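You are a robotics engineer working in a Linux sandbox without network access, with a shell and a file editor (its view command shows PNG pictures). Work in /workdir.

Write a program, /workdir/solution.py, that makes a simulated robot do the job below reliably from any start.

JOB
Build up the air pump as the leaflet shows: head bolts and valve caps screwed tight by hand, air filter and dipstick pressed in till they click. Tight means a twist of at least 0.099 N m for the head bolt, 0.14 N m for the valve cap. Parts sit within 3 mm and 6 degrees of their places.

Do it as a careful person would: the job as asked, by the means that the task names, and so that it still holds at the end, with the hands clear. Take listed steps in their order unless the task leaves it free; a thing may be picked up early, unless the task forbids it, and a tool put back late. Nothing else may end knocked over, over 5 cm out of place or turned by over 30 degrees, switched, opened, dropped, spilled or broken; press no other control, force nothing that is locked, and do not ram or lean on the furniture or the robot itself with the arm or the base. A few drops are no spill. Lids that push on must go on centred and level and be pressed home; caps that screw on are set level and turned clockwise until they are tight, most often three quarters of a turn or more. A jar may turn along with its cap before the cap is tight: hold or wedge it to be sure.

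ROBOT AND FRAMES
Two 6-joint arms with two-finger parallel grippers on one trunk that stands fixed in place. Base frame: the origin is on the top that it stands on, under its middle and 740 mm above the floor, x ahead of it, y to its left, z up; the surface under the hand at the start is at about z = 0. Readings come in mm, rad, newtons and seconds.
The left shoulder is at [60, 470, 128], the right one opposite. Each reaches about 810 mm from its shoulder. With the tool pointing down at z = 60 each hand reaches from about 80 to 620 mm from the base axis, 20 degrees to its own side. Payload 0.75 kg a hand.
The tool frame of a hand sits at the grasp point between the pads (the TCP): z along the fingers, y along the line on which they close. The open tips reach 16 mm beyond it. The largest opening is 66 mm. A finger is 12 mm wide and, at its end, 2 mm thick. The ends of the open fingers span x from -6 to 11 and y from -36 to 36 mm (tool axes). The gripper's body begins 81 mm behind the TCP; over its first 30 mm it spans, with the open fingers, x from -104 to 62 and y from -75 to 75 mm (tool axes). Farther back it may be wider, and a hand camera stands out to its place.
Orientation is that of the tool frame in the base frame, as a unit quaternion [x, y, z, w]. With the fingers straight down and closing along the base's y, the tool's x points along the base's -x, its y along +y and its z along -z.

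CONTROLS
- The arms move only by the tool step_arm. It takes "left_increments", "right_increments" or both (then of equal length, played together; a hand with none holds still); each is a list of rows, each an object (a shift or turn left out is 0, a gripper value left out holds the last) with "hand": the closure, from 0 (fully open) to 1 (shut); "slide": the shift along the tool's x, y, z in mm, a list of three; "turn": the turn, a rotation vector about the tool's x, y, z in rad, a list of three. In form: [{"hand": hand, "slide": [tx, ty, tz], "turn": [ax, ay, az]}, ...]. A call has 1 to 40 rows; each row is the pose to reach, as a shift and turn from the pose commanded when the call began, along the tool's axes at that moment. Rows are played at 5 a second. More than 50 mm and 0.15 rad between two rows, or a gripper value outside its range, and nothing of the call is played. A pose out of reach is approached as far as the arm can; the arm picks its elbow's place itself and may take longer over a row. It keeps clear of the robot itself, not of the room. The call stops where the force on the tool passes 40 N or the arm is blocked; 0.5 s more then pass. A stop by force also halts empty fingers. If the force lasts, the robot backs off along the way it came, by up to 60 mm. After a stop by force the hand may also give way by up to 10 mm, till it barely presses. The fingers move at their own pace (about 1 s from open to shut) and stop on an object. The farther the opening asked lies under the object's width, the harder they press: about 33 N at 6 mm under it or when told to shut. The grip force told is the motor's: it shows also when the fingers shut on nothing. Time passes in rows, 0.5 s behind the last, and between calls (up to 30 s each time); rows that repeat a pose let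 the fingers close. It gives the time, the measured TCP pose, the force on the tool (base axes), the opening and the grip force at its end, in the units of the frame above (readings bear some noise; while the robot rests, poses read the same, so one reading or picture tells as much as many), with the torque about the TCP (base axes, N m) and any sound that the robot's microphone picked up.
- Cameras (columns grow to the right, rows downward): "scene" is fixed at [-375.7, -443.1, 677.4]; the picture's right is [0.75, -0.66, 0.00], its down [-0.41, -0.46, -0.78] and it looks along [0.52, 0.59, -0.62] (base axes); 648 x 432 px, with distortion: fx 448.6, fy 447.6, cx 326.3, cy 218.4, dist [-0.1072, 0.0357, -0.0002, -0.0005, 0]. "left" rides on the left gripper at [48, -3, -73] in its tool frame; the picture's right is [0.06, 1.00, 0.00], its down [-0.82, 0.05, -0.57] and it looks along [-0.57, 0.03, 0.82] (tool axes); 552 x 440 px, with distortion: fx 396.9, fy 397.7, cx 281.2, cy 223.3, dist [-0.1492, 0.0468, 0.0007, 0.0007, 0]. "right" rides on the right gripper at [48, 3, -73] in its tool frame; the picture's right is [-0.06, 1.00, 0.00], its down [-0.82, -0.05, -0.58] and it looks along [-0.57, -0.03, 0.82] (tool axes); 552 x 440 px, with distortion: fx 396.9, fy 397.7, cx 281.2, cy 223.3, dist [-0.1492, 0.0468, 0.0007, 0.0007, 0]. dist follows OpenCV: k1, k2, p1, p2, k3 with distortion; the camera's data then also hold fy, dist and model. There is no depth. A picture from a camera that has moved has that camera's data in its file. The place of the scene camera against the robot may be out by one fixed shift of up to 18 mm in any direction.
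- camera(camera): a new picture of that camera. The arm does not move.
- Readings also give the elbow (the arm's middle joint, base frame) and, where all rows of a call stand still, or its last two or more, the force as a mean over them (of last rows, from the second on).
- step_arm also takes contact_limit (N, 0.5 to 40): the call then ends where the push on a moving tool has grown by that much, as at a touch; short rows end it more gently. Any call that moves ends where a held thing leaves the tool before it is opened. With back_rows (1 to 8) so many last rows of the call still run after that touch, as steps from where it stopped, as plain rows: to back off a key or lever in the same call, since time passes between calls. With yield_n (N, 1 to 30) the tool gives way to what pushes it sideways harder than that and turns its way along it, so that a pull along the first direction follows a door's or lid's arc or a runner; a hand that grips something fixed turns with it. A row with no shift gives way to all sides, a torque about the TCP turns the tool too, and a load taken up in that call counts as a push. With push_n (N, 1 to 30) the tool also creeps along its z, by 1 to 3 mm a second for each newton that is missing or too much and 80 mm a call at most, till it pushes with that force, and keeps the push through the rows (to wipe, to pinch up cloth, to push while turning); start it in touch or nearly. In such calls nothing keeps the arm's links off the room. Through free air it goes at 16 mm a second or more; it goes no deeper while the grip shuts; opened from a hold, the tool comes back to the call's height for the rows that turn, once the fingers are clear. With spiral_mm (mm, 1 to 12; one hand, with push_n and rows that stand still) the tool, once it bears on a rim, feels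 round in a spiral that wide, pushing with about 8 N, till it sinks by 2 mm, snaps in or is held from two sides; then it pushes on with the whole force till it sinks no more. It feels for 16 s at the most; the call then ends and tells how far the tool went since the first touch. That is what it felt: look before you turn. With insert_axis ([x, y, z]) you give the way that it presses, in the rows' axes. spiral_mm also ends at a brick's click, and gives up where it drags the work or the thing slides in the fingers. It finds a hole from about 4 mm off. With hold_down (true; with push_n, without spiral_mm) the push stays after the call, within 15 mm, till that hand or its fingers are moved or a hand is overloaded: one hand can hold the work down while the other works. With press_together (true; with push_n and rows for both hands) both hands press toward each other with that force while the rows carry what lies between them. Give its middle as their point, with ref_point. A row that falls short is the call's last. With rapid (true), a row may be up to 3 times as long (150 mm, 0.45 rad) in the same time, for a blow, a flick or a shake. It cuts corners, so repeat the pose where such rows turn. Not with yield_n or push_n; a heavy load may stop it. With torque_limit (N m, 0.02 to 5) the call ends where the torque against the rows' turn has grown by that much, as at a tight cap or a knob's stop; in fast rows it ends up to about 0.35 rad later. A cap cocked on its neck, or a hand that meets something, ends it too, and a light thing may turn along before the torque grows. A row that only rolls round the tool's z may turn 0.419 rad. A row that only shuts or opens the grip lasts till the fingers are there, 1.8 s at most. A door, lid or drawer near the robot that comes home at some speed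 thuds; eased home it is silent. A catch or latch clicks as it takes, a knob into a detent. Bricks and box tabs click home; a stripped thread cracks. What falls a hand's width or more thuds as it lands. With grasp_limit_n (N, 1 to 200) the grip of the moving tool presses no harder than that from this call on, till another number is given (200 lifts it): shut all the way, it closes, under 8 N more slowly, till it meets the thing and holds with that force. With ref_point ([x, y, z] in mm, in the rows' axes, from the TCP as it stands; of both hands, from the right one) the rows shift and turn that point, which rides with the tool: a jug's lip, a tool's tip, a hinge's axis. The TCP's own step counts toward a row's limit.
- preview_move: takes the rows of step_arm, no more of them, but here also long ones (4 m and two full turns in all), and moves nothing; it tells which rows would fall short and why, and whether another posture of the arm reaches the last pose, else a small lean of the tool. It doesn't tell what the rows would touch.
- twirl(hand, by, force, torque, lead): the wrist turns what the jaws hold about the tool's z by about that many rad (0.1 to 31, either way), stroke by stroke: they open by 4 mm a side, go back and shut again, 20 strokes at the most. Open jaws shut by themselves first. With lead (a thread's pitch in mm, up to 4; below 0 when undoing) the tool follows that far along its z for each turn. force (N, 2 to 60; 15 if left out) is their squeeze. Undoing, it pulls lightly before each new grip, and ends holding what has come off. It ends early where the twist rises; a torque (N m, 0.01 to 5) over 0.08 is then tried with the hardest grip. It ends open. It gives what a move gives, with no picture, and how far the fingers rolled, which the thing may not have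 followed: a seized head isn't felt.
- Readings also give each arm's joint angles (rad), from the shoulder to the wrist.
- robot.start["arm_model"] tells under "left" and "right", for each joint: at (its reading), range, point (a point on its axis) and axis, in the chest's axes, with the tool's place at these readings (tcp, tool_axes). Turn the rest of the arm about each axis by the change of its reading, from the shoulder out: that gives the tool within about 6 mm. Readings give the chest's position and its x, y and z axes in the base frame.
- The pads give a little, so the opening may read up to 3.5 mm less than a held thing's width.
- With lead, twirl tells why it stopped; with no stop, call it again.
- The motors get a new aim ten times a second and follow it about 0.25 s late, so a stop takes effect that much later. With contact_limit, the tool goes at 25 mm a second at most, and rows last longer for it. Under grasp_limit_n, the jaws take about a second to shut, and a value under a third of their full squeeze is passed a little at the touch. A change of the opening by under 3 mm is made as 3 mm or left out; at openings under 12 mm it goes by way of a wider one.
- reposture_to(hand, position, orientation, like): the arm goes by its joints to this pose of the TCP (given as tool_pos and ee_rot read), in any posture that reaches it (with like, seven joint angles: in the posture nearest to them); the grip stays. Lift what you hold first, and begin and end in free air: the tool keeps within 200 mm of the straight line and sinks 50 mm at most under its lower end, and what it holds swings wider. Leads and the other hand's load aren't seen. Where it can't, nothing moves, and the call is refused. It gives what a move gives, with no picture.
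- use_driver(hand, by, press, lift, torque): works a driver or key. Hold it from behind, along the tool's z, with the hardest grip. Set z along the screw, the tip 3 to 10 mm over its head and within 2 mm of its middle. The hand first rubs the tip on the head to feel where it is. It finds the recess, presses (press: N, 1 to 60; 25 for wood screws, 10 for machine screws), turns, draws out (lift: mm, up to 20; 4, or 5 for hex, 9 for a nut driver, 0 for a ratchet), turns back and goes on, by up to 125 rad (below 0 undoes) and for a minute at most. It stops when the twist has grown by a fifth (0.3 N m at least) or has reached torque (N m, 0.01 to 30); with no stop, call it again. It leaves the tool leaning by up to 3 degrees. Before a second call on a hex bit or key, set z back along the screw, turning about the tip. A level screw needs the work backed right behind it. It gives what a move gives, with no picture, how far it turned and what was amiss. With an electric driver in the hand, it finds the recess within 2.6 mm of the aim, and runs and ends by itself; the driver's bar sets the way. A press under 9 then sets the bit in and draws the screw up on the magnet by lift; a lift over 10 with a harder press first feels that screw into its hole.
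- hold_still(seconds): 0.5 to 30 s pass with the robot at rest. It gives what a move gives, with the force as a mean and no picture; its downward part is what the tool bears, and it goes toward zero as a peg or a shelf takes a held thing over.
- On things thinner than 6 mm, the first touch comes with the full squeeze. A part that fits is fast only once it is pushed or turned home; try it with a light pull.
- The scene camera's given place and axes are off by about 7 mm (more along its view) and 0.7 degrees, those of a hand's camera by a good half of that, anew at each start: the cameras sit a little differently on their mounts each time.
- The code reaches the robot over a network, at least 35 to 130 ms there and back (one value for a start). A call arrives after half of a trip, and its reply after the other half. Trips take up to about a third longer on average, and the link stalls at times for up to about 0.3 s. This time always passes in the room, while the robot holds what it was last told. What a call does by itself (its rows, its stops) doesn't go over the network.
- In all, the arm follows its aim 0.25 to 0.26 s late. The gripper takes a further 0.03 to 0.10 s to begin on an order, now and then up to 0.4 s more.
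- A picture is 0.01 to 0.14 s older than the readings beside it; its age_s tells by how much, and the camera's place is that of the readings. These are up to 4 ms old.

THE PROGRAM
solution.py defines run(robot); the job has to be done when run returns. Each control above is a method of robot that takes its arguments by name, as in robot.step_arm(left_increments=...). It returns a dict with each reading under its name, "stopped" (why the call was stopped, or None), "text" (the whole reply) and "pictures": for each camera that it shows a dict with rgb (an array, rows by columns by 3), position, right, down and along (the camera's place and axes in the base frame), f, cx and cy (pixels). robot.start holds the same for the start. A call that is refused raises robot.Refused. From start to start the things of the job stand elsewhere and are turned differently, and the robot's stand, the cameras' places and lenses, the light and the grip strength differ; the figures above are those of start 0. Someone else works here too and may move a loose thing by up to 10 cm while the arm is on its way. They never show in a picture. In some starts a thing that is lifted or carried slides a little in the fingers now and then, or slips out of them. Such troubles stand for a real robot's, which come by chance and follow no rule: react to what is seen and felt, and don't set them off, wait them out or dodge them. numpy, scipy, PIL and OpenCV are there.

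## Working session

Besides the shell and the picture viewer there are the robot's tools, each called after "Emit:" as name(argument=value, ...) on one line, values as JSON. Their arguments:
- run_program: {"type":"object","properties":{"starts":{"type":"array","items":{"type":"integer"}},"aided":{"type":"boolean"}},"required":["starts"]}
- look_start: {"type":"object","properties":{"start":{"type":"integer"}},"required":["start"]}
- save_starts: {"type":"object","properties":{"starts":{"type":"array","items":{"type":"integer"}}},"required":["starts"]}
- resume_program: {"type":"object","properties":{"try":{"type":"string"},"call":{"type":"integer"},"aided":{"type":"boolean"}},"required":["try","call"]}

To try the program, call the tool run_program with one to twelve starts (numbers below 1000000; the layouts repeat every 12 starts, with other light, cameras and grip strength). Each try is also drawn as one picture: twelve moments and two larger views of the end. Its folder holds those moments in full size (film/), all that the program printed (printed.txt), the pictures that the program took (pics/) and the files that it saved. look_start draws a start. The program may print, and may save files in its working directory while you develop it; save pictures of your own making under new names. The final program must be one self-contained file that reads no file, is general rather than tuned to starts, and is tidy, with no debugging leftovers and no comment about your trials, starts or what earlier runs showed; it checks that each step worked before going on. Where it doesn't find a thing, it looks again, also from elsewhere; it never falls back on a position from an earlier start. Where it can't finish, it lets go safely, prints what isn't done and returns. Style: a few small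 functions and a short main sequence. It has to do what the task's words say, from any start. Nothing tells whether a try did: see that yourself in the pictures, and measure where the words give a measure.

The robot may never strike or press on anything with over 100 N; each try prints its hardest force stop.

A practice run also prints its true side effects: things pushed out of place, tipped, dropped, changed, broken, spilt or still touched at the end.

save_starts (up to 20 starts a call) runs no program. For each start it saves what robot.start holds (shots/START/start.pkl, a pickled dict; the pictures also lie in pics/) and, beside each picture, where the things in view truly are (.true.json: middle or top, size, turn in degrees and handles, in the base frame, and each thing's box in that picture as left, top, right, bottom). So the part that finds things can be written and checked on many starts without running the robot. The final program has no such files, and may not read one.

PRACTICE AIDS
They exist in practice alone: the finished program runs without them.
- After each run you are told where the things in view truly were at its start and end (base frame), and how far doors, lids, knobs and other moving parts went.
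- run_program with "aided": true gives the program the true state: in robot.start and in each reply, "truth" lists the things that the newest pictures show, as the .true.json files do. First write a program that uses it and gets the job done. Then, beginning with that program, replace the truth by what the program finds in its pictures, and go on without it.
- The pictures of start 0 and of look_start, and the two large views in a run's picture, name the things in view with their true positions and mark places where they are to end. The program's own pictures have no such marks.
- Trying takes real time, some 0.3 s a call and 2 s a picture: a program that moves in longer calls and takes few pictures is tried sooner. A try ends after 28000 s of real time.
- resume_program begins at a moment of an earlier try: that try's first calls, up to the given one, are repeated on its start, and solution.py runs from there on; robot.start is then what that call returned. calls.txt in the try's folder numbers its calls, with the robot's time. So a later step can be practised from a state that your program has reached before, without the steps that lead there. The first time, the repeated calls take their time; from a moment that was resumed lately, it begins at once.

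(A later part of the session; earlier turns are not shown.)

Emit:
run_program(starts=[0,3,7,11], aided=true)

```text
start 0: the program ran to its end; ended at 3491 s after 2514 calls; force stops 0; side effects: none; picture: runs/028_start0/film.png
truly, at the start (base frame, mm): piston middle [0.0, 104.0, 17.0], turned -96.0 degrees; piston pin middle [25.0, -100.0, 21.0], turned 1.0 degrees; cylinder barrel middle [24.0, 270.0, 28.0], turned -77.0 degrees; cylinder head middle [148.0, 226.0, 14.0], turned -98.0 degrees; brass valve middle [27.0, -173.0, 7.0], turned -67.0 degrees; valve spring middle [75.0, -56.0, 8.0], turned -68.0 degrees; brass valve middle [103.0, -141.0, 7.0], turned -115.0 degrees; valve spring middle [48.0, -248.0, 8.0], turned -115.0 degrees; head bolt middle [210.0, -131.0, 57.0], turned -90.0 degrees; head bolt middle [210.0, -167.0, 57.0], turned -90.0 degrees; head bolt middle [210.0, -203.0, 57.0], turned -90.0 degrees; head bolt middle [210.0, -239.0, 57.0], turned -90.0 degrees; valve cap middle [244.0, -33.0, 11.0], turned -55.0 degrees; valve cap middle [120.0, -198.0, 11.0], turned -68.0 degrees; air filter middle [220.0, 336.0, 50.0], turned -90.0 degrees; dipstick middle [220.0, 274.0, 26.0], turned -90.0 degrees
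truly, at the end (base frame, mm): cylinder barrel middle [117.0, 209.0, 86.0], turned -63.0 degrees; cylinder head middle [117.0, 209.0, 122.0], turned -63.0 degrees; valve spring middle [138.0, 166.0, 135.0], turned -136.0 degrees; head bolt middle [107.0, 180.0, 98.0], turned -50.0 degrees; head bolt middle [126.0, 239.0, 98.0], turned 111.0 degrees; head bolt middle [146.0, 200.0, 98.0], turned -59.0 degrees; valve cap middle [126.0, 191.0, 143.0], turned -167.0 degrees; air filter middle [220.0, 336.0, 50.0], turned -90.0 degrees; dipstick middle [220.0, 274.0, 26.0], turned -90.0 degrees; crankcase middle [109.0, 206.0, 46.0], turned -63.0 degrees; leaflet middle [430.0, 133.0, 133.0], turned -85.0 degrees; wood block middle [542.0, -428.0, 20.0], turned -87.0 degrees; grease tin middle [545.0, -300.0, 30.0], turned -85.0 degrees
[871] screw_bolt: the head bolt is not screwed home
[1478] set_cap: no hand has room to take the valve cap
[1895] screw_cap: the valve cap is not screwed home
[2018] screw_cap: the valve cap is not screwed home
[2141] screw_cap: the valve cap is not screwed home
[2265] screw_cap: the valve cap is not screwed home
[2388] screw_cap: the valve cap is not screwed home
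[2511] screw_cap: the valve cap is not screwed home
[2514] Stopped: the valve cap is not screwed home. Not done: screw_cap, screw_cap, fit_filter, fit_dipstick

start 3: the program ran to its end; ended at 3931 s after 3123 calls; force stops 0; side effects: none; picture: runs/028_start3/film.png
truly, at the start (base frame, mm): piston middle [12.0, 99.0, 17.0], turned -102.0 degrees; piston pin middle [25.0, -100.0, 21.0], turned 1.0 degrees; cylinder barrel middle [12.0, 280.0, 28.0], turned -105.0 degrees; cylinder head middle [133.0, 206.0, 14.0], turned -83.0 degrees; brass valve middle [-15.0, -128.0, 7.0], turned -74.0 degrees; valve spring middle [25.0, -186.0, 8.0], turned -105.0 degrees; brass valve middle [126.0, -284.0, 7.0], turned -114.0 degrees; valve spring middle [92.0, -97.0, 8.0], turned -107.0 degrees; head bolt middle [210.0, -131.0, 57.0], turned -90.0 degrees; head bolt middle [210.0, -167.0, 57.0], turned -90.0 degrees; head bolt middle [210.0, -203.0, 57.0], turned -90.0 degrees; head bolt middle [210.0, -239.0, 57.0], turned -90.0 degrees; valve cap middle [246.0, -27.0, 11.0], turned -97.0 degrees; valve cap middle [156.0, -151.0, 11.0], turned -87.0 degrees; air filter middle [220.0, 336.0, 50.0], turned -90.0 degrees; dipstick middle [220.0, 274.0, 26.0], turned -90.0 degrees
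truly, at the end (base frame, mm): cylinder barrel middle [175.0, 44.0, 86.0], turned -57.0 degrees; cylinder head middle [175.0, 44.0, 122.0], turned -57.0 degrees; brass valve middle [-19.0, -124.0, 7.0], turned -60.0 degrees; valve spring middle [25.0, -186.0, 8.0], turned -105.0 degrees; brass valve middle [190.0, 288.0, 7.0], turned 44.0 degrees; valve spring middle [92.0, -97.0, 8.0], turned -107.0 degrees; head bolt middle [182.0, 75.0, 98.0], turned 155.0 degrees; head bolt middle [145.0, 51.0, 98.0], turned 105.0 degrees; head bolt middle [206.0, 38.0, 98.0], turned -97.0 degrees; head bolt middle [169.0, 14.0, 98.0], turned -54.0 degrees; valve cap middle [292.0, -16.0, 11.0], turned -153.0 degrees; valve cap middle [156.0, -151.0, 11.0], turned -87.0 degrees; air filter middle [220.0, 336.0, 50.0], turned -90.0 degrees; dipstick middle [220.0, 274.0, 26.0], turned -90.0 degrees; crankcase middle [168.0, 41.0, 46.0], turned -57.0 degrees; leaflet middle [439.0, 27.0, 133.0], turned -77.0 degrees
[1373] screw_bolt: the head bolt is not screwed home
[1517] screw_bolt: the head bolt is not screwed home
[1669] screw_bolt: the head bolt is not screwed home
[1829] screw_bolt: the head bolt is not screwed home
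[1977] screw_bolt: the head bolt is not screwed home
[2247] fit_valve: the valve does not go in
[2424] fit_valve: the valve is not where it was
[2618] fit_valve: the valve does not go in
[2776] fit_valve: the valve does not go in
[2945] fit_valve: the valve does not go in
[3103] fit_valve: the valve does not go in
[3123] Stopped: the valve does not go in. Not done: fit_valve, fit_valve, fit_spring, fit_spring, set_cap, set_cap, screw_cap, screw_cap, fit_filter, fit_dipstick

start 7: the program ran to its end; ended at 2092 s after 1863 calls; force stops 0; side effects: none; picture: runs/028_start7/film.png
truly, at the start (base frame, mm): piston middle [35.0, 137.0, 17.0], turned -90.0 degrees; piston pin middle [25.0, -100.0, 21.0], turned 1.0 degrees; cylinder barrel middle [18.0, 247.0, 28.0], turned -91.0 degrees; cylinder head middle [148.0, 238.0, 14.0], turned -94.0 degrees; brass valve middle [8.0, -162.0, 7.0], turned -101.0 degrees; valve spring middle [32.0, -210.0, 8.0], turned -92.0 degrees; brass valve middle [108.0, -304.0, 7.0], turned -124.0 degrees; valve spring middle [-12.0, -234.0, 8.0], turned -93.0 degrees; head bolt middle [210.0, -131.0, 57.0], turned -90.0 degrees; head bolt middle [210.0, -167.0, 57.0], turned -90.0 degrees; head bolt middle [210.0, -203.0, 57.0], turned -90.0 degrees; head bolt middle [210.0, -239.0, 57.0], turned -90.0 degrees; valve cap middle [154.0, -67.0, 11.0], turned -52.0 degrees; valve cap middle [139.0, -161.0, 11.0], turned -78.0 degrees; air filter middle [220.0, 336.0, 50.0], turned -90.0 degrees; dipstick middle [220.0, 274.0, 26.0], turned -90.0 degrees
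truly, at the end (base frame, mm): cylinder barrel middle [152.0, 56.0, 86.0], turned -93.0 degrees; cylinder head middle [152.0, 55.0, 122.0], turned -93.0 degrees; valve spring middle [32.0, -210.0, 8.0], turned -92.0 degrees; brass valve middle [154.0, 103.0, 134.0], turned -65.0 degrees; valve spring middle [-12.0, -234.0, 8.0], turned -93.0 degrees; head bolt middle [175.0, 77.0, 98.0], turned 115.0 degrees; head bolt middle [173.0, 33.0, 98.0], turned -76.0 degrees; head bolt middle [131.0, 79.0, 98.0], turned -160.0 degrees; head bolt middle [129.0, 35.0, 98.0], turned -80.0 degrees; valve cap middle [154.0, -67.0, 11.0], turned -52.0 degrees; valve cap middle [139.0, -161.0, 11.0], turned -78.0 degrees; air filter middle [220.0, 336.0, 50.0], turned -90.0 degrees; dipstick middle [220.0, 274.0, 26.0], turned -90.0 degrees; crankcase middle [144.0, 57.0, 46.0], turned -93.0 degrees; leaflet middle [382.0, 19.0, 133.0], turned -79.0 degrees; wood block middle [542.0, -428.0, 20.0], turned -87.0 degrees
[289] start_pin: the fingers missed the piston pin
[1265] fit_valve: the valve is not where it was
[1455] fit_valve: the valve is not where it was
[1520] fit_valve: no hand has room to take the valve
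[1530] fit_valve: the valve is not where it was
[1694] fit_valve: not found: valve
[1861] fit_valve: not found: valve
[1863] Stopped: not found: valve. Not done: fit_valve, fit_valve, fit_spring, fit_spring, set_cap, set_cap, screw_cap, screw_cap, fit_filter, fit_dipstick

start 11: the program ran to its end; ended at 957 s after 909 calls; force stops 0; side effects: ac bolt1 is still touched; picture: runs/028_start11/film.png
truly, at the start (base frame, mm): piston middle [24.0, 106.0, 17.0], turned -114.0 degrees; piston pin middle [25.0, -200.0, 21.0], turned 1.0 degrees; cylinder barrel middle [125.0, 235.0, 28.0], turned -61.0 degrees; cylinder head middle [132.0, 112.0, 14.0], turned -98.0 degrees; brass valve middle [-6.0, -265.0, 7.0], turned -57.0 degrees; valve spring middle [-51.0, -257.0, 8.0], turned -102.0 degrees; brass valve middle [56.0, -235.0, 7.0], turned -114.0 degrees; valve spring middle [12.0, -342.0, 8.0], turned -73.0 degrees; head bolt middle [210.0, -231.0, 57.0], turned -90.0 degrees; head bolt middle [210.0, -267.0, 57.0], turned -90.0 degrees; head bolt middle [210.0, -303.0, 57.0], turned -90.0 degrees; head bolt middle [210.0, -339.0, 57.0], turned -90.0 degrees; valve cap middle [119.0, -204.0, 11.0], turned -81.0 degrees; valve cap middle [145.0, -288.0, 11.0], turned -89.0 degrees; air filter middle [220.0, 236.0, 50.0], turned -90.0 degrees; dipstick middle [220.0, 174.0, 26.0], turned -90.0 degrees
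truly, at the end (base frame, mm): cylinder barrel middle [155.0, -51.0, 86.0], turned -90.0 degrees; cylinder head middle [156.0, -51.0, 122.0], turned -90.0 degrees; brass valve middle [-6.0, -265.0, 7.0], turned -57.0 degrees; valve spring middle [-51.0, -257.0, 8.0], turned -102.0 degrees; brass valve middle [56.0, -235.0, 7.0], turned -114.0 degrees; valve spring middle [12.0, -342.0, 8.0], turned -73.0 degrees; head bolt middle [133.0, -28.0, 106.0], turned -70.0 degrees; head bolt middle [177.0, -28.0, 104.0], turned -9.0 degrees; head bolt middle [177.0, -73.0, 105.0], turned -70.0 degrees; head bolt middle [133.0, -72.0, 106.0], turned -70.0 degrees; valve cap middle [119.0, -204.0, 11.0], turned -81.0 degrees; valve cap middle [145.0, -288.0, 11.0], turned -89.0 degrees; air filter middle [220.0, 236.0, 50.0], turned -90.0 degrees; dipstick middle [220.0, 174.0, 26.0], turned -90.0 degrees; crankcase middle [147.0, -50.0, 46.0], turned -90.0 degrees; leaflet middle [396.0, -30.0, 133.0], turned -102.0 degrees
[143] fit_piston: the piston's bore does not show
[153] fit_piston: the piston is not where it was
[908] screw_bolt: row 1 steps farther than a row can; nothing moved
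[909] Stopped: row 1 steps farther than a row can; nothing moved. Not done: screw_bolt, screw_bolt, screw_bolt, screw_bolt, fit_valve, fit_valve, fit_spring, fit_spring, set_cap, set_cap, screw_cap, screw_cap, fit_filter, fit_dipstick
```

```bash
cd /workdir; for s in 0 3 7 11; do echo "== $s"; grep -h "=== step\|PRINT\|SITS\|TRUTH\|heard" runs/028_start$s/log.txt | cut -c1-220 | head -90; done
```

```text
== 0
[69] === step 0 fit_piston () clock 87 real 78 cpu 12
[202] SITS piston True [-0.21 -0.17  0.20] 0.3
[202] TRUTH piston [([155.0, 50.0, 82.0], 89.0, 0, [65.0, 99.0])]
[202] === step 1 start_pin () clock 262 real 296 cpu 61
[284] SITS piston pin True [ 0.03 -0.45 -0.73] 0.8
[284] TRUTH piston pin [([155.0, 37.0, 82.0], 0.0, 90, [76.0, 88.0])]
[284] === step 2 push_pin () clock 349 real 378 cpu 68
[305] TRUTH piston pin [([155.0, 51.0, 82.0], 0.0, 90, [76.0, 88.0])]
[305] TRUTH piston [([155.0, 50.0, 82.0], 90.0, 0, [65.0, 99.0])]
[305] TRUTH []
[305] === step 3 fit_barrel () clock 372 real 398 cpu 69
[392] SITS barrel True [-0.19  0.30 -0.04] 0.2
[392] TRUTH barrel [([155.0, 50.0, 86.0], -90.0, 0, [58.0, 114.0])]
[392] === step 4 fit_head () clock 465 real 509 cpu 77
[458] SITS head True [-0.28 -0.40  0.12] 0.1
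[458] TRUTH head [([155.0, 50.0, 122.0], -90.0, 0, [108.0, 136.0])]
[458] === step 5 set_bolt ((22, 22),) clock 531 real 598 cpu 83
[539] SITS head bolt True [ 1.21 -0.75 -0.34] 0.7
[539] TRUTH head bolt [([177.0, 72.0, 106.0], 94.0, 0, [54.0, 158.0])]
[539] === step 6 set_bolt ((-22, -22),) clock 625 real 765 cpu 92
[623] SITS head bolt True [-0.05 -0.02 -0.11] 0.3
[623] TRUTH head bolt [([133.0, 28.0, 106.0], -70.0, 0, [54.0, 158.0]), ([177.0, 72.0, 106.0], 94.0, 0, [54.0, 158.0])]
[623] === step 7 set_bolt ((-22, 22),) clock 715 real 879 cpu 99
[701] SITS head bolt True [-0.06  0.14 -0.09] 0.2
[701] TRUTH head bolt [([133.0, 28.0, 106.0], -70.0, 0, [54.0, 158.0]), ([177.0, 72.0, 106.0], 94.0, 0, [54.0, 158.0]), ([133.0, 72.0, 106.0], -150.0, 0, [54.0, 158.0])]
[701] === step 8 set_bolt ((22, -22),) clock 814 real 1062 cpu 109
[779] SITS head bolt True [-0.11 -0.02  0.07] 0.3
[779] TRUTH head bolt [([133.0, 28.0, 106.0], -70.0, 0, [54.0, 158.0]), ([177.0, 71.0, 106.0], 94.0, 0, [54.0, 158.0]), ([177.0, 27.0, 106.0], -70.0, 0, [54.0, 158.0]), ([133.0, 72.0, 106.0], -150.0, 0, [54.0, 158.0])]
[779] === step 9 screw_bolt ((22, 22),) clock 901 real 1222 cpu 117
[871] SITS head bolt False [-0.51  3.05 -0.23] 1.0
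[871] TRUTH head bolt [([134.0, 30.0, 106.0], -69.0, 0, [54.0, 158.0]), ([177.0, 75.0, 98.0], 87.0, 0, [46.0, 150.0]), ([178.0, 31.0, 106.0], -69.0, 0, [54.0, 158.0]), ([133.0, 74.0, 106.0], -149.0, 0, [54.0, 158.0])]
[871] PRINT screw_bolt: the head bolt is not screwed home
[907] SITS head bolt True [0.02 0.03 0.26] 0.1
[907] TRUTH head bolt [([134.0, 30.0, 106.0], -69.0, 0, [54.0, 158.0]), ([177.0, 75.0, 98.0], 84.0, 0, [46.0, 150.0]), ([178.0, 31.0, 106.0], -69.0, 0, [54.0, 158.0]), ([133.0, 74.0, 106.0], -149.0, 0, [54.0, 158.0])]
[907] === step 10 screw_bolt ((-22, -22),) clock 1085 real 1578 cpu 127
[991] SITS head bolt True [ 0.06 -0.05 -0.40] 0.2
[991] TRUTH head bolt [([133.0, 30.0, 98.0], -75.0, 0, [46.0, 150.0]), ([176.0, 75.0, 98.0], 85.0, 0, [46.0, 150.0]), ([177.0, 31.0, 106.0], -69.0, 0, [54.0, 158.0]), ([132.0, 74.0, 106.0], -149.0, 0, [54.0, 158.0])]
[991] === step 11 screw_bolt ((-22, 22),) clock 1205 real 1845 cpu 133
[1090] SITS head bolt True [ 0.05  0.11 -0.00] 0.1
[1090] TRUTH head bolt [([133.0, 29.0, 98.0], -75.0, 0, [46.0, 150.0]), ([176.0, 74.0, 98.0], 85.0, 0, [46.0, 150.0]), ([177.0, 30.0, 106.0], -69.0, 0, [54.0, 158.0]), ([132.0, 73.0, 98.0], -166.0, 0, [46.0, 150.0])]
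[1090] === step 12 screw_bolt ((22, -22),) clock 1339 real 2204 cpu 138
[1191] SITS head bolt True [-0.05 -0.07  0.77] 0.2
[1191] TRUTH head bolt [([134.0, 29.0, 98.0], -75.0, 0, [46.0, 150.0]), ([177.0, 74.0, 98.0], 85.0, 0, [46.0, 150.0]), ([178.0, 30.0, 98.0], -84.0, 0, [46.0, 150.0]), ([133.0, 73.0, 98.0], -166.0, 0, [46.0, 150.0])]
[1191] === step 13 fit_valve ((0, 48),) clock 1476 real 2569 cpu 144
[1281] === step 14 fit_valve ((0, -48),) clock 1574 real 2736 cpu 155
[1350] === step 15 fit_spring ((0, 48),) clock 1642 real 2870 cpu 162
[1415] SITS valve spring True [0.02 0.34 0.24] 0.4
[1415] TRUTH valve spring [([154.0, 99.0, 134.0], -73.0, 0, [127.0, 142.0])]
[1415] === step 16 fit_spring ((0, -48),) clock 1709 real 2996 cpu 170
[1470] SITS valve spring True [-0.12 -0.03  0.25] 0.4
[1470] TRUTH valve spring [([154.0, 99.0, 134.0], -73.0, 0, [127.0, 142.0]), ([156.0, 2.0, 134.0], -113.0, 0, [127.0, 142.0])]
[1470] === step 17 set_cap ((0, 48),) clock 1765 real 3073 cpu 176
[1478] PRINT set_cap: no hand has room to take the valve cap
[1580] SITS valve cap True [-0.32  0.27  0.30] 0.5
[1580] TRUTH valve cap [([153.0, 99.0, 144.0], -51.0, 0, [133.0, 155.0])]
[1580] === step 18 set_cap ((0, -48),) clock 1885 real 3260 cpu 194
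[1650] SITS valve cap True [-0.18  0.49  0.49] 0.3
[1650] TRUTH valve cap [([156.0, 3.0, 145.0], 23.0, 0, [133.0, 156.0]), ([153.0, 99.0, 144.0], -51.0, 0, [133.0, 155.0])]
[1650] === step 19 screw_cap ((0, 48),) clock 1960 real 3367 cpu 202
[1895] PRINT screw_cap: the valve cap is not screwed home
[2018] PRINT screw_cap: the valve cap is not screwed home
[2141] PRINT screw_cap: the valve cap is not screwed home
[2265] PRINT screw_cap: the valve cap is not screwed home
[2388] PRINT screw_cap: the valve cap is not screwed home
[2511] PRINT screw_cap: the valve cap is not screwed home
[2514] PRINT Stopped: the valve cap is not screwed home. Not done: screw_cap, screw_cap, fit_filter, fit_dipstick
== 3
[69] === step 0 fit_piston () clock 86 real 77 cpu 12
[258] SITS piston True [-0.18  0.19  0.10] 0.5
[258] TRUTH piston [([155.0, 50.0, 82.0], -89.0, 0, [65.0, 99.0])]
[258] === step 1 start_pin () clock 301 real 339 cpu 75
[335] SITS piston pin True [-0.19  0.05  0.06] 0.2
[335] TRUTH piston pin [([155.0, 40.0, 82.0], 1.0, 90, [76.0, 87.0])]
[335] === step 2 push_pin () clock 381 real 419 cpu 81
[356] TRUTH piston pin [([155.0, 51.0, 82.0], 0.0, 90, [77.0, 87.0])]
[356] TRUTH piston [([155.0, 50.0, 82.0], -90.0, 0, [65.0, 99.0])]
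[356] TRUTH []
[356] === step 3 fit_barrel () clock 403 real 440 cpu 83
[436] SITS barrel True [-0.10 -0.26  0.26] 0.2
[436] TRUTH barrel [([155.0, 50.0, 86.0], -90.0, 0, [58.0, 114.0])]
[436] === step 4 fit_head () clock 487 real 549 cpu 90
[498] SITS head True [-0.23 -0.01 -0.10] 0.2
[498] TRUTH head [([155.0, 50.0, 122.0], -90.0, 0, [108.0, 136.0])]
[498] === step 5 set_bolt ((22, 22),) clock 547 real 636 cpu 96
[581] SITS head bolt True [ 0.01 -0.05  0.10] 0.1
[581] TRUTH head bolt [([177.0, 72.0, 106.0], 131.0, 0, [54.0, 158.0])]
[581] === step 6 set_bolt ((-22, -22),) clock 637 real 792 cpu 104
[660] SITS head bolt True [-0.00 -0.07 -0.11] 0.3
[660] TRUTH head bolt [([177.0, 72.0, 106.0], 131.0, 0, [54.0, 158.0]), ([133.0, 28.0, 106.0], -71.0, 0, [54.0, 158.0])]
[660] === step 7 set_bolt ((-22, 22),) clock 720 real 937 cpu 111
[740] SITS head bolt True [-0.10 -0.06 -0.09] 0.2
[740] TRUTH head bolt [([177.0, 72.0, 106.0], 131.0, 0, [54.0, 158.0]), ([133.0, 72.0, 106.0], 89.0, 0, [54.0, 158.0]), ([133.0, 28.0, 106.0], -71.0, 0, [54.0, 158.0])]
[740] === step 8 set_bolt ((22, -22),) clock 808 real 1097 cpu 119
[814] SITS head bolt True [-0.14 -0.03  0.11] 0.1
[814] TRUTH head bolt [([177.0, 72.0, 106.0], 131.0, 0, [54.0, 158.0]), ([133.0, 72.0, 106.0], 89.0, 0, [54.0, 158.0]), ([177.0, 28.0, 106.0], -70.0, 0, [54.0, 158.0]), ([133.0, 28.0, 106.0], -71.0, 0, [54.0, 158.0])]
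[814] === step 9 screw_bolt ((22, 22),) clock 893 real 1218 cpu 126
[940] SITS head bolt True [1.35 1.78 0.69] 0.3
[940] TRUTH head bolt [([179.0, 75.0, 98.0], 123.0, 0, [46.0, 150.0]), ([135.0, 74.0, 105.0], 89.0, 0, [53.0, 157.0]), ([180.0, 31.0, 106.0], -67.0, 0, [54.0, 158.0]), ([136.0, 30.0, 106.0], -70.0, 0, [54.0, 158.0])]
[940] === step 10 screw_bolt ((-22, -22),) clock 1072 real 1645 cpu 136
[1026] SITS head bolt True [-0.07  0.00 -1.04] 0.3
[1026] TRUTH head bolt [([179.0, 75.0, 98.0], 123.0, 0, [46.0, 150.0]), ([135.0, 74.0, 105.0], 89.0, 0, [53.0, 157.0]), ([179.0, 31.0, 106.0], -68.0, 0, [54.0, 158.0]), ([135.0, 30.0, 98.0], -79.0, 0, [46.0, 150.0])]
[1026] === step 11 screw_bolt ((-22, 22),) clock 1206 real 1930 cpu 143
[1179] SITS head bolt True [-0.12 -0.00 -0.42] 0.2
[1179] TRUTH head bolt [([179.0, 74.0, 98.0], 123.0, 0, [46.0, 150.0]), ([135.0, 74.0, 98.0], 71.0, 0, [46.0, 150.0]), ([180.0, 30.0, 106.0], -68.0, 0, [54.0, 158.0]), ([135.0, 30.0, 98.0], -79.0, 0, [46.0, 150.0])]
[1179] === step 12 screw_bolt ((22, -22),) clock 1388 real 2477 cpu 150
[1373] PRINT screw_bolt: the head bolt is not screwed home
[1517] PRINT screw_bolt: the head bolt is not screwed home
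[1669] PRINT screw_bolt: the head bolt is not screwed home
[1829] PRINT screw_bolt: the head bolt is not screwed home
[1977] PRINT screw_bolt: the head bolt is not screwed home
[2105] SITS head bolt True [-0.12 -1.37 -1.85] 0.9
[2105] TRUTH head bolt [([182.0, 75.0, 98.0], 155.0, 0, [46.0, 150.0]), ([145.0, 51.0, 98.0], 105.0, 0, [46.0, 150.0]), ([206.0, 38.0, 98.0], -97.0, 0, [46.0, 150.0]), ([169.0, 14.0, 98.0], -54.0, 0, [46.0, 150.0])]
[2105] === step 13 fit_valve ((0, 48),) clock 2874 real 6887 cpu 222
[2247] PRINT fit_valve: the valve does not go in
[2409] TEXT step_arm {'grasp_limit_n': 200} heard: thud
[2424] SITS valve None [0.00 0.00 0.00] 0.0
[2424] PRINT fit_valve: the valve is not where it was
[2618] PRINT fit_valve: the valve does not go in
[2776] PRINT fit_valve: the valve does not go in
[2945] PRINT fit_valve: the valve does not go in
[3103] PRINT fit_valve: the valve does not go in
[3123] PRINT Stopped: the valve does not go in. Not done: fit_valve, fit_valve, fit_spring, fit_spring, set_cap, set_cap, screw_cap, screw_cap, fit_filter, fit_dipstick
== 7
[69] === step 0 fit_piston () clock 87 real 77 cpu 12
[252] SITS piston True [ 0.46 -0.12  0.38] 0.1
[252] TRUTH piston [([156.0, 50.0, 82.0], -89.0, 0, [65.0, 99.0])]
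[252] === step 1 start_pin () clock 293 real 331 cpu 71
[289] PRINT start_pin: the fingers missed the piston pin
[368] SITS piston pin True [-0.26  0.81  0.85] 2.0
[368] TRUTH piston pin [([155.0, 41.0, 82.0], 1.0, 90, [76.0, 88.0])]
[368] === step 2 push_pin () clock 405 real 438 cpu 80
[389] TRUTH piston pin [([155.0, 52.0, 82.0], 0.0, 90, [76.0, 88.0])]
[389] TRUTH piston [([155.0, 50.0, 82.0], -90.0, 0, [65.0, 99.0])]
[389] TRUTH []
[389] === step 3 fit_barrel () clock 428 real 458 cpu 81
[472] SITS barrel True [ 0.05 -0.20  0.04] 0.1
[472] TRUTH barrel [([155.0, 50.0, 86.0], -90.0, 0, [58.0, 114.0])]
[472] === step 4 fit_head () clock 515 real 569 cpu 89
[538] SITS head True [-0.20 -0.25  0.05] 0.2
[538] TRUTH head [([155.0, 50.0, 122.0], -89.0, 0, [108.0, 136.0])]
[538] === step 5 set_bolt ((22, 22),) clock 580 real 650 cpu 95
[613] SITS head bolt True [0.03 0.01 0.02] 0.3
[613] TRUTH head bolt [([177.0, 72.0, 106.0], 130.0, 0, [54.0, 158.0])]
[613] === step 6 set_bolt ((-22, -22),) clock 664 real 779 cpu 103
[695] SITS head bolt True [ 0.08  0.01 -0.14] 0.1
[695] TRUTH head bolt [([177.0, 72.0, 106.0], 130.0, 0, [54.0, 158.0]), ([133.0, 28.0, 106.0], -70.0, 0, [54.0, 158.0])]
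[695] === step 7 set_bolt ((-22, 22),) clock 751 real 912 cpu 109
[780] SITS head bolt True [ 0.01 -0.04 -0.23] 0.2
[780] TRUTH head bolt [([177.0, 72.0, 106.0], 130.0, 0, [54.0, 158.0]), ([133.0, 72.0, 106.0], -149.0, 0, [54.0, 158.0]), ([133.0, 28.0, 106.0], -70.0, 0, [54.0, 158.0])]
[780] === step 8 set_bolt ((22, -22),) clock 852 real 1092 cpu 119
[863] SITS head bolt True [1.59 0.27 0.39] 0.9
[863] TRUTH head bolt [([177.0, 72.0, 106.0], 130.0, 0, [54.0, 158.0]), ([177.0, 28.0, 106.0], -59.0, 0, [54.0, 158.0]), ([133.0, 72.0, 106.0], -149.0, 0, [54.0, 158.0]), ([133.0, 28.0, 106.0], -70.0, 0, [54.0, 158.0])]
[863] === step 9 screw_bolt ((22, 22),) clock 943 real 1222 cpu 126
[951] SITS head bolt True [-0.00  0.08  0.55] 0.1
[951] TRUTH head bolt [([177.0, 73.0, 98.0], 118.0, 0, [46.0, 150.0]), ([177.0, 29.0, 106.0], -59.0, 0, [54.0, 158.0]), ([133.0, 72.0, 106.0], -149.0, 0, [54.0, 158.0]), ([133.0, 28.0, 106.0], -69.0, 0, [54.0, 158.0])]
[951] === step 10 screw_bolt ((-22, -22),) clock 1071 real 1503 cpu 132
[1035] SITS head bolt True [-0.03  0.22 -0.62] 0.5
[1035] TRUTH head bolt [([176.0, 74.0, 98.0], 116.0, 0, [46.0, 150.0]), ([175.0, 30.0, 106.0], -61.0, 0, [54.0, 158.0]), ([132.0, 75.0, 106.0], -150.0, 0, [54.0, 158.0]), ([131.0, 31.0, 98.0], -79.0, 0, [46.0, 150.0])]
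[1035] === step 11 screw_bolt ((-22, 22),) clock 1190 real 1774 cpu 138
[1106] SITS head bolt True [-0.09  0.35  0.24] 0.6
[1106] TRUTH head bolt [([175.0, 76.0, 98.0], 115.0, 0, [46.0, 150.0]), ([172.0, 32.0, 106.0], -63.0, 0, [54.0, 158.0]), ([131.0, 78.0, 98.0], -161.0, 0, [46.0, 150.0]), ([128.0, 34.0, 98.0], -80.0, 0, [46.0, 150.0])]
[1106] === step 12 screw_bolt ((22, -22),) clock 1301 real 2028 cpu 144
[1192] SITS head bolt True [-1.36  1.32  1.05] 0.8
[1192] TRUTH head bolt [([175.0, 77.0, 98.0], 115.0, 0, [46.0, 150.0]), ([173.0, 33.0, 98.0], -76.0, 0, [46.0, 150.0]), ([131.0, 79.0, 98.0], -160.0, 0, [46.0, 150.0]), ([129.0, 35.0, 98.0], -80.0, 0, [46.0, 150.0])]
[1192] === step 13 fit_valve ((0, 48),) clock 1423 real 2342 cpu 151
[1265] SITS valve None [0.00 0.00 0.00] 0.0
[1265] TRUTH valve [([154.0, 103.0, 120.0], -118.0, 0, [113.0, 127.0])]
[1265] PRINT fit_valve: the valve is not where it was
[1455] SITS valve None [0.00 0.00 0.00] 0.0
[1455] TRUTH valve [([154.0, 103.0, 120.0], -118.0, 0, [113.0, 127.0]), ([154.0, 103.0, 134.0], -65.0, 0, [127.0, 141.0])]
[1455] PRINT fit_valve: the valve is not where it was
[1520] PRINT fit_valve: no hand has room to take the valve
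[1530] PRINT fit_valve: the valve is not where it was
[1694] PRINT fit_valve: not found: valve
[1861] PRINT fit_valve: not found: valve
[1863] PRINT Stopped: not found: valve. Not done: fit_valve, fit_valve, fit_spring, fit_spring, set_cap, set_cap, screw_cap, screw_cap, fit_filter, fit_dipstick
== 11
[68] === step 0 fit_piston () clock 85 real 75 cpu 12
[143] PRINT fit_piston: the piston's bore does not show
[153] PRINT fit_piston: the piston is not where it was
[289] SITS piston True [ 0.41 -0.06  0.45] 0.1
[289] TRUTH piston [([155.0, -50.0, 82.0], -90.0, 0, [65.0, 99.0])]
[289] === step 1 start_pin () clock 326 real 351 cpu 72
[365] SITS piston pin True [-0.91 -0.07 -0.43] 2.5
[365] TRUTH piston pin [([155.0, -61.0, 82.0], 0.0, 90, [76.0, 87.0])]
[365] === step 2 push_pin () clock 404 real 432 cpu 78
[386] TRUTH piston pin [([155.0, -49.0, 82.0], 1.0, 90, [76.0, 88.0])]
[386] TRUTH piston [([155.0, -50.0, 82.0], -91.0, 0, [65.0, 99.0])]
[386] TRUTH []
[386] === step 3 fit_barrel () clock 426 real 451 cpu 79
[468] SITS barrel True [ 0.12 -0.16  0.19] 0.3
[468] TRUTH barrel [([155.0, -50.0, 86.0], -90.0, 0, [58.0, 114.0])]
[468] === step 4 fit_head () clock 512 real 571 cpu 86
[535] SITS head True [-0.21 -0.19  0.31] 0.2
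[535] TRUTH head [([155.0, -50.0, 122.0], -90.0, 0, [108.0, 136.0])]
[535] === step 5 set_bolt ((22, 22),) clock 578 real 658 cpu 92
[615] SITS head bolt True [ 0.05 -0.05  0.14] 0.1
[615] TRUTH head bolt [([177.0, -28.0, 106.0], -50.0, 0, [54.0, 158.0])]
[615] === step 6 set_bolt ((-22, -22),) clock 661 real 778 cpu 99
[694] SITS head bolt True [ 0.10 -0.06 -0.21] 0.1
[694] TRUTH head bolt [([177.0, -28.0, 106.0], -50.0, 0, [54.0, 158.0]), ([133.0, -72.0, 106.0], -70.0, 0, [54.0, 158.0])]
[694] === step 7 set_bolt ((-22, 22),) clock 741 real 899 cpu 106
[772] SITS head bolt True [ 0.07  0.01 -0.13] 0.0
[772] TRUTH head bolt [([133.0, -28.0, 106.0], -70.0, 0, [54.0, 158.0]), ([177.0, -28.0, 106.0], -50.0, 0, [54.0, 158.0]), ([133.0, -72.0, 106.0], -70.0, 0, [54.0, 158.0])]
[772] === step 8 set_bolt ((22, -22),) clock 820 real 1024 cpu 112
[852] SITS head bolt True [ 0.02 -0.04 -0.02] 0.2
[852] TRUTH head bolt [([133.0, -28.0, 106.0], -70.0, 0, [54.0, 158.0]), ([177.0, -28.0, 106.0], -50.0, 0, [54.0, 158.0]), ([177.0, -73.0, 106.0], -70.0, 0, [54.0, 158.0]), ([133.0, -72.0, 106.0], -70.0, 0, [54.0, 158.0]
[852] === step 9 screw_bolt ((22, 22),) clock 901 real 1189 cpu 119
[908] PRINT screw_bolt: row 1 steps farther than a row can; nothing moved
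[909] PRINT Stopped: row 1 steps farther than a row can; nothing moved. Not done: screw_bolt, screw_bolt, screw_bolt, screw_bolt, fit_valve, fit_valve, fit_spring, fit_spring, set_cap, set_cap, screw_cap, screw_cap, fit_
```

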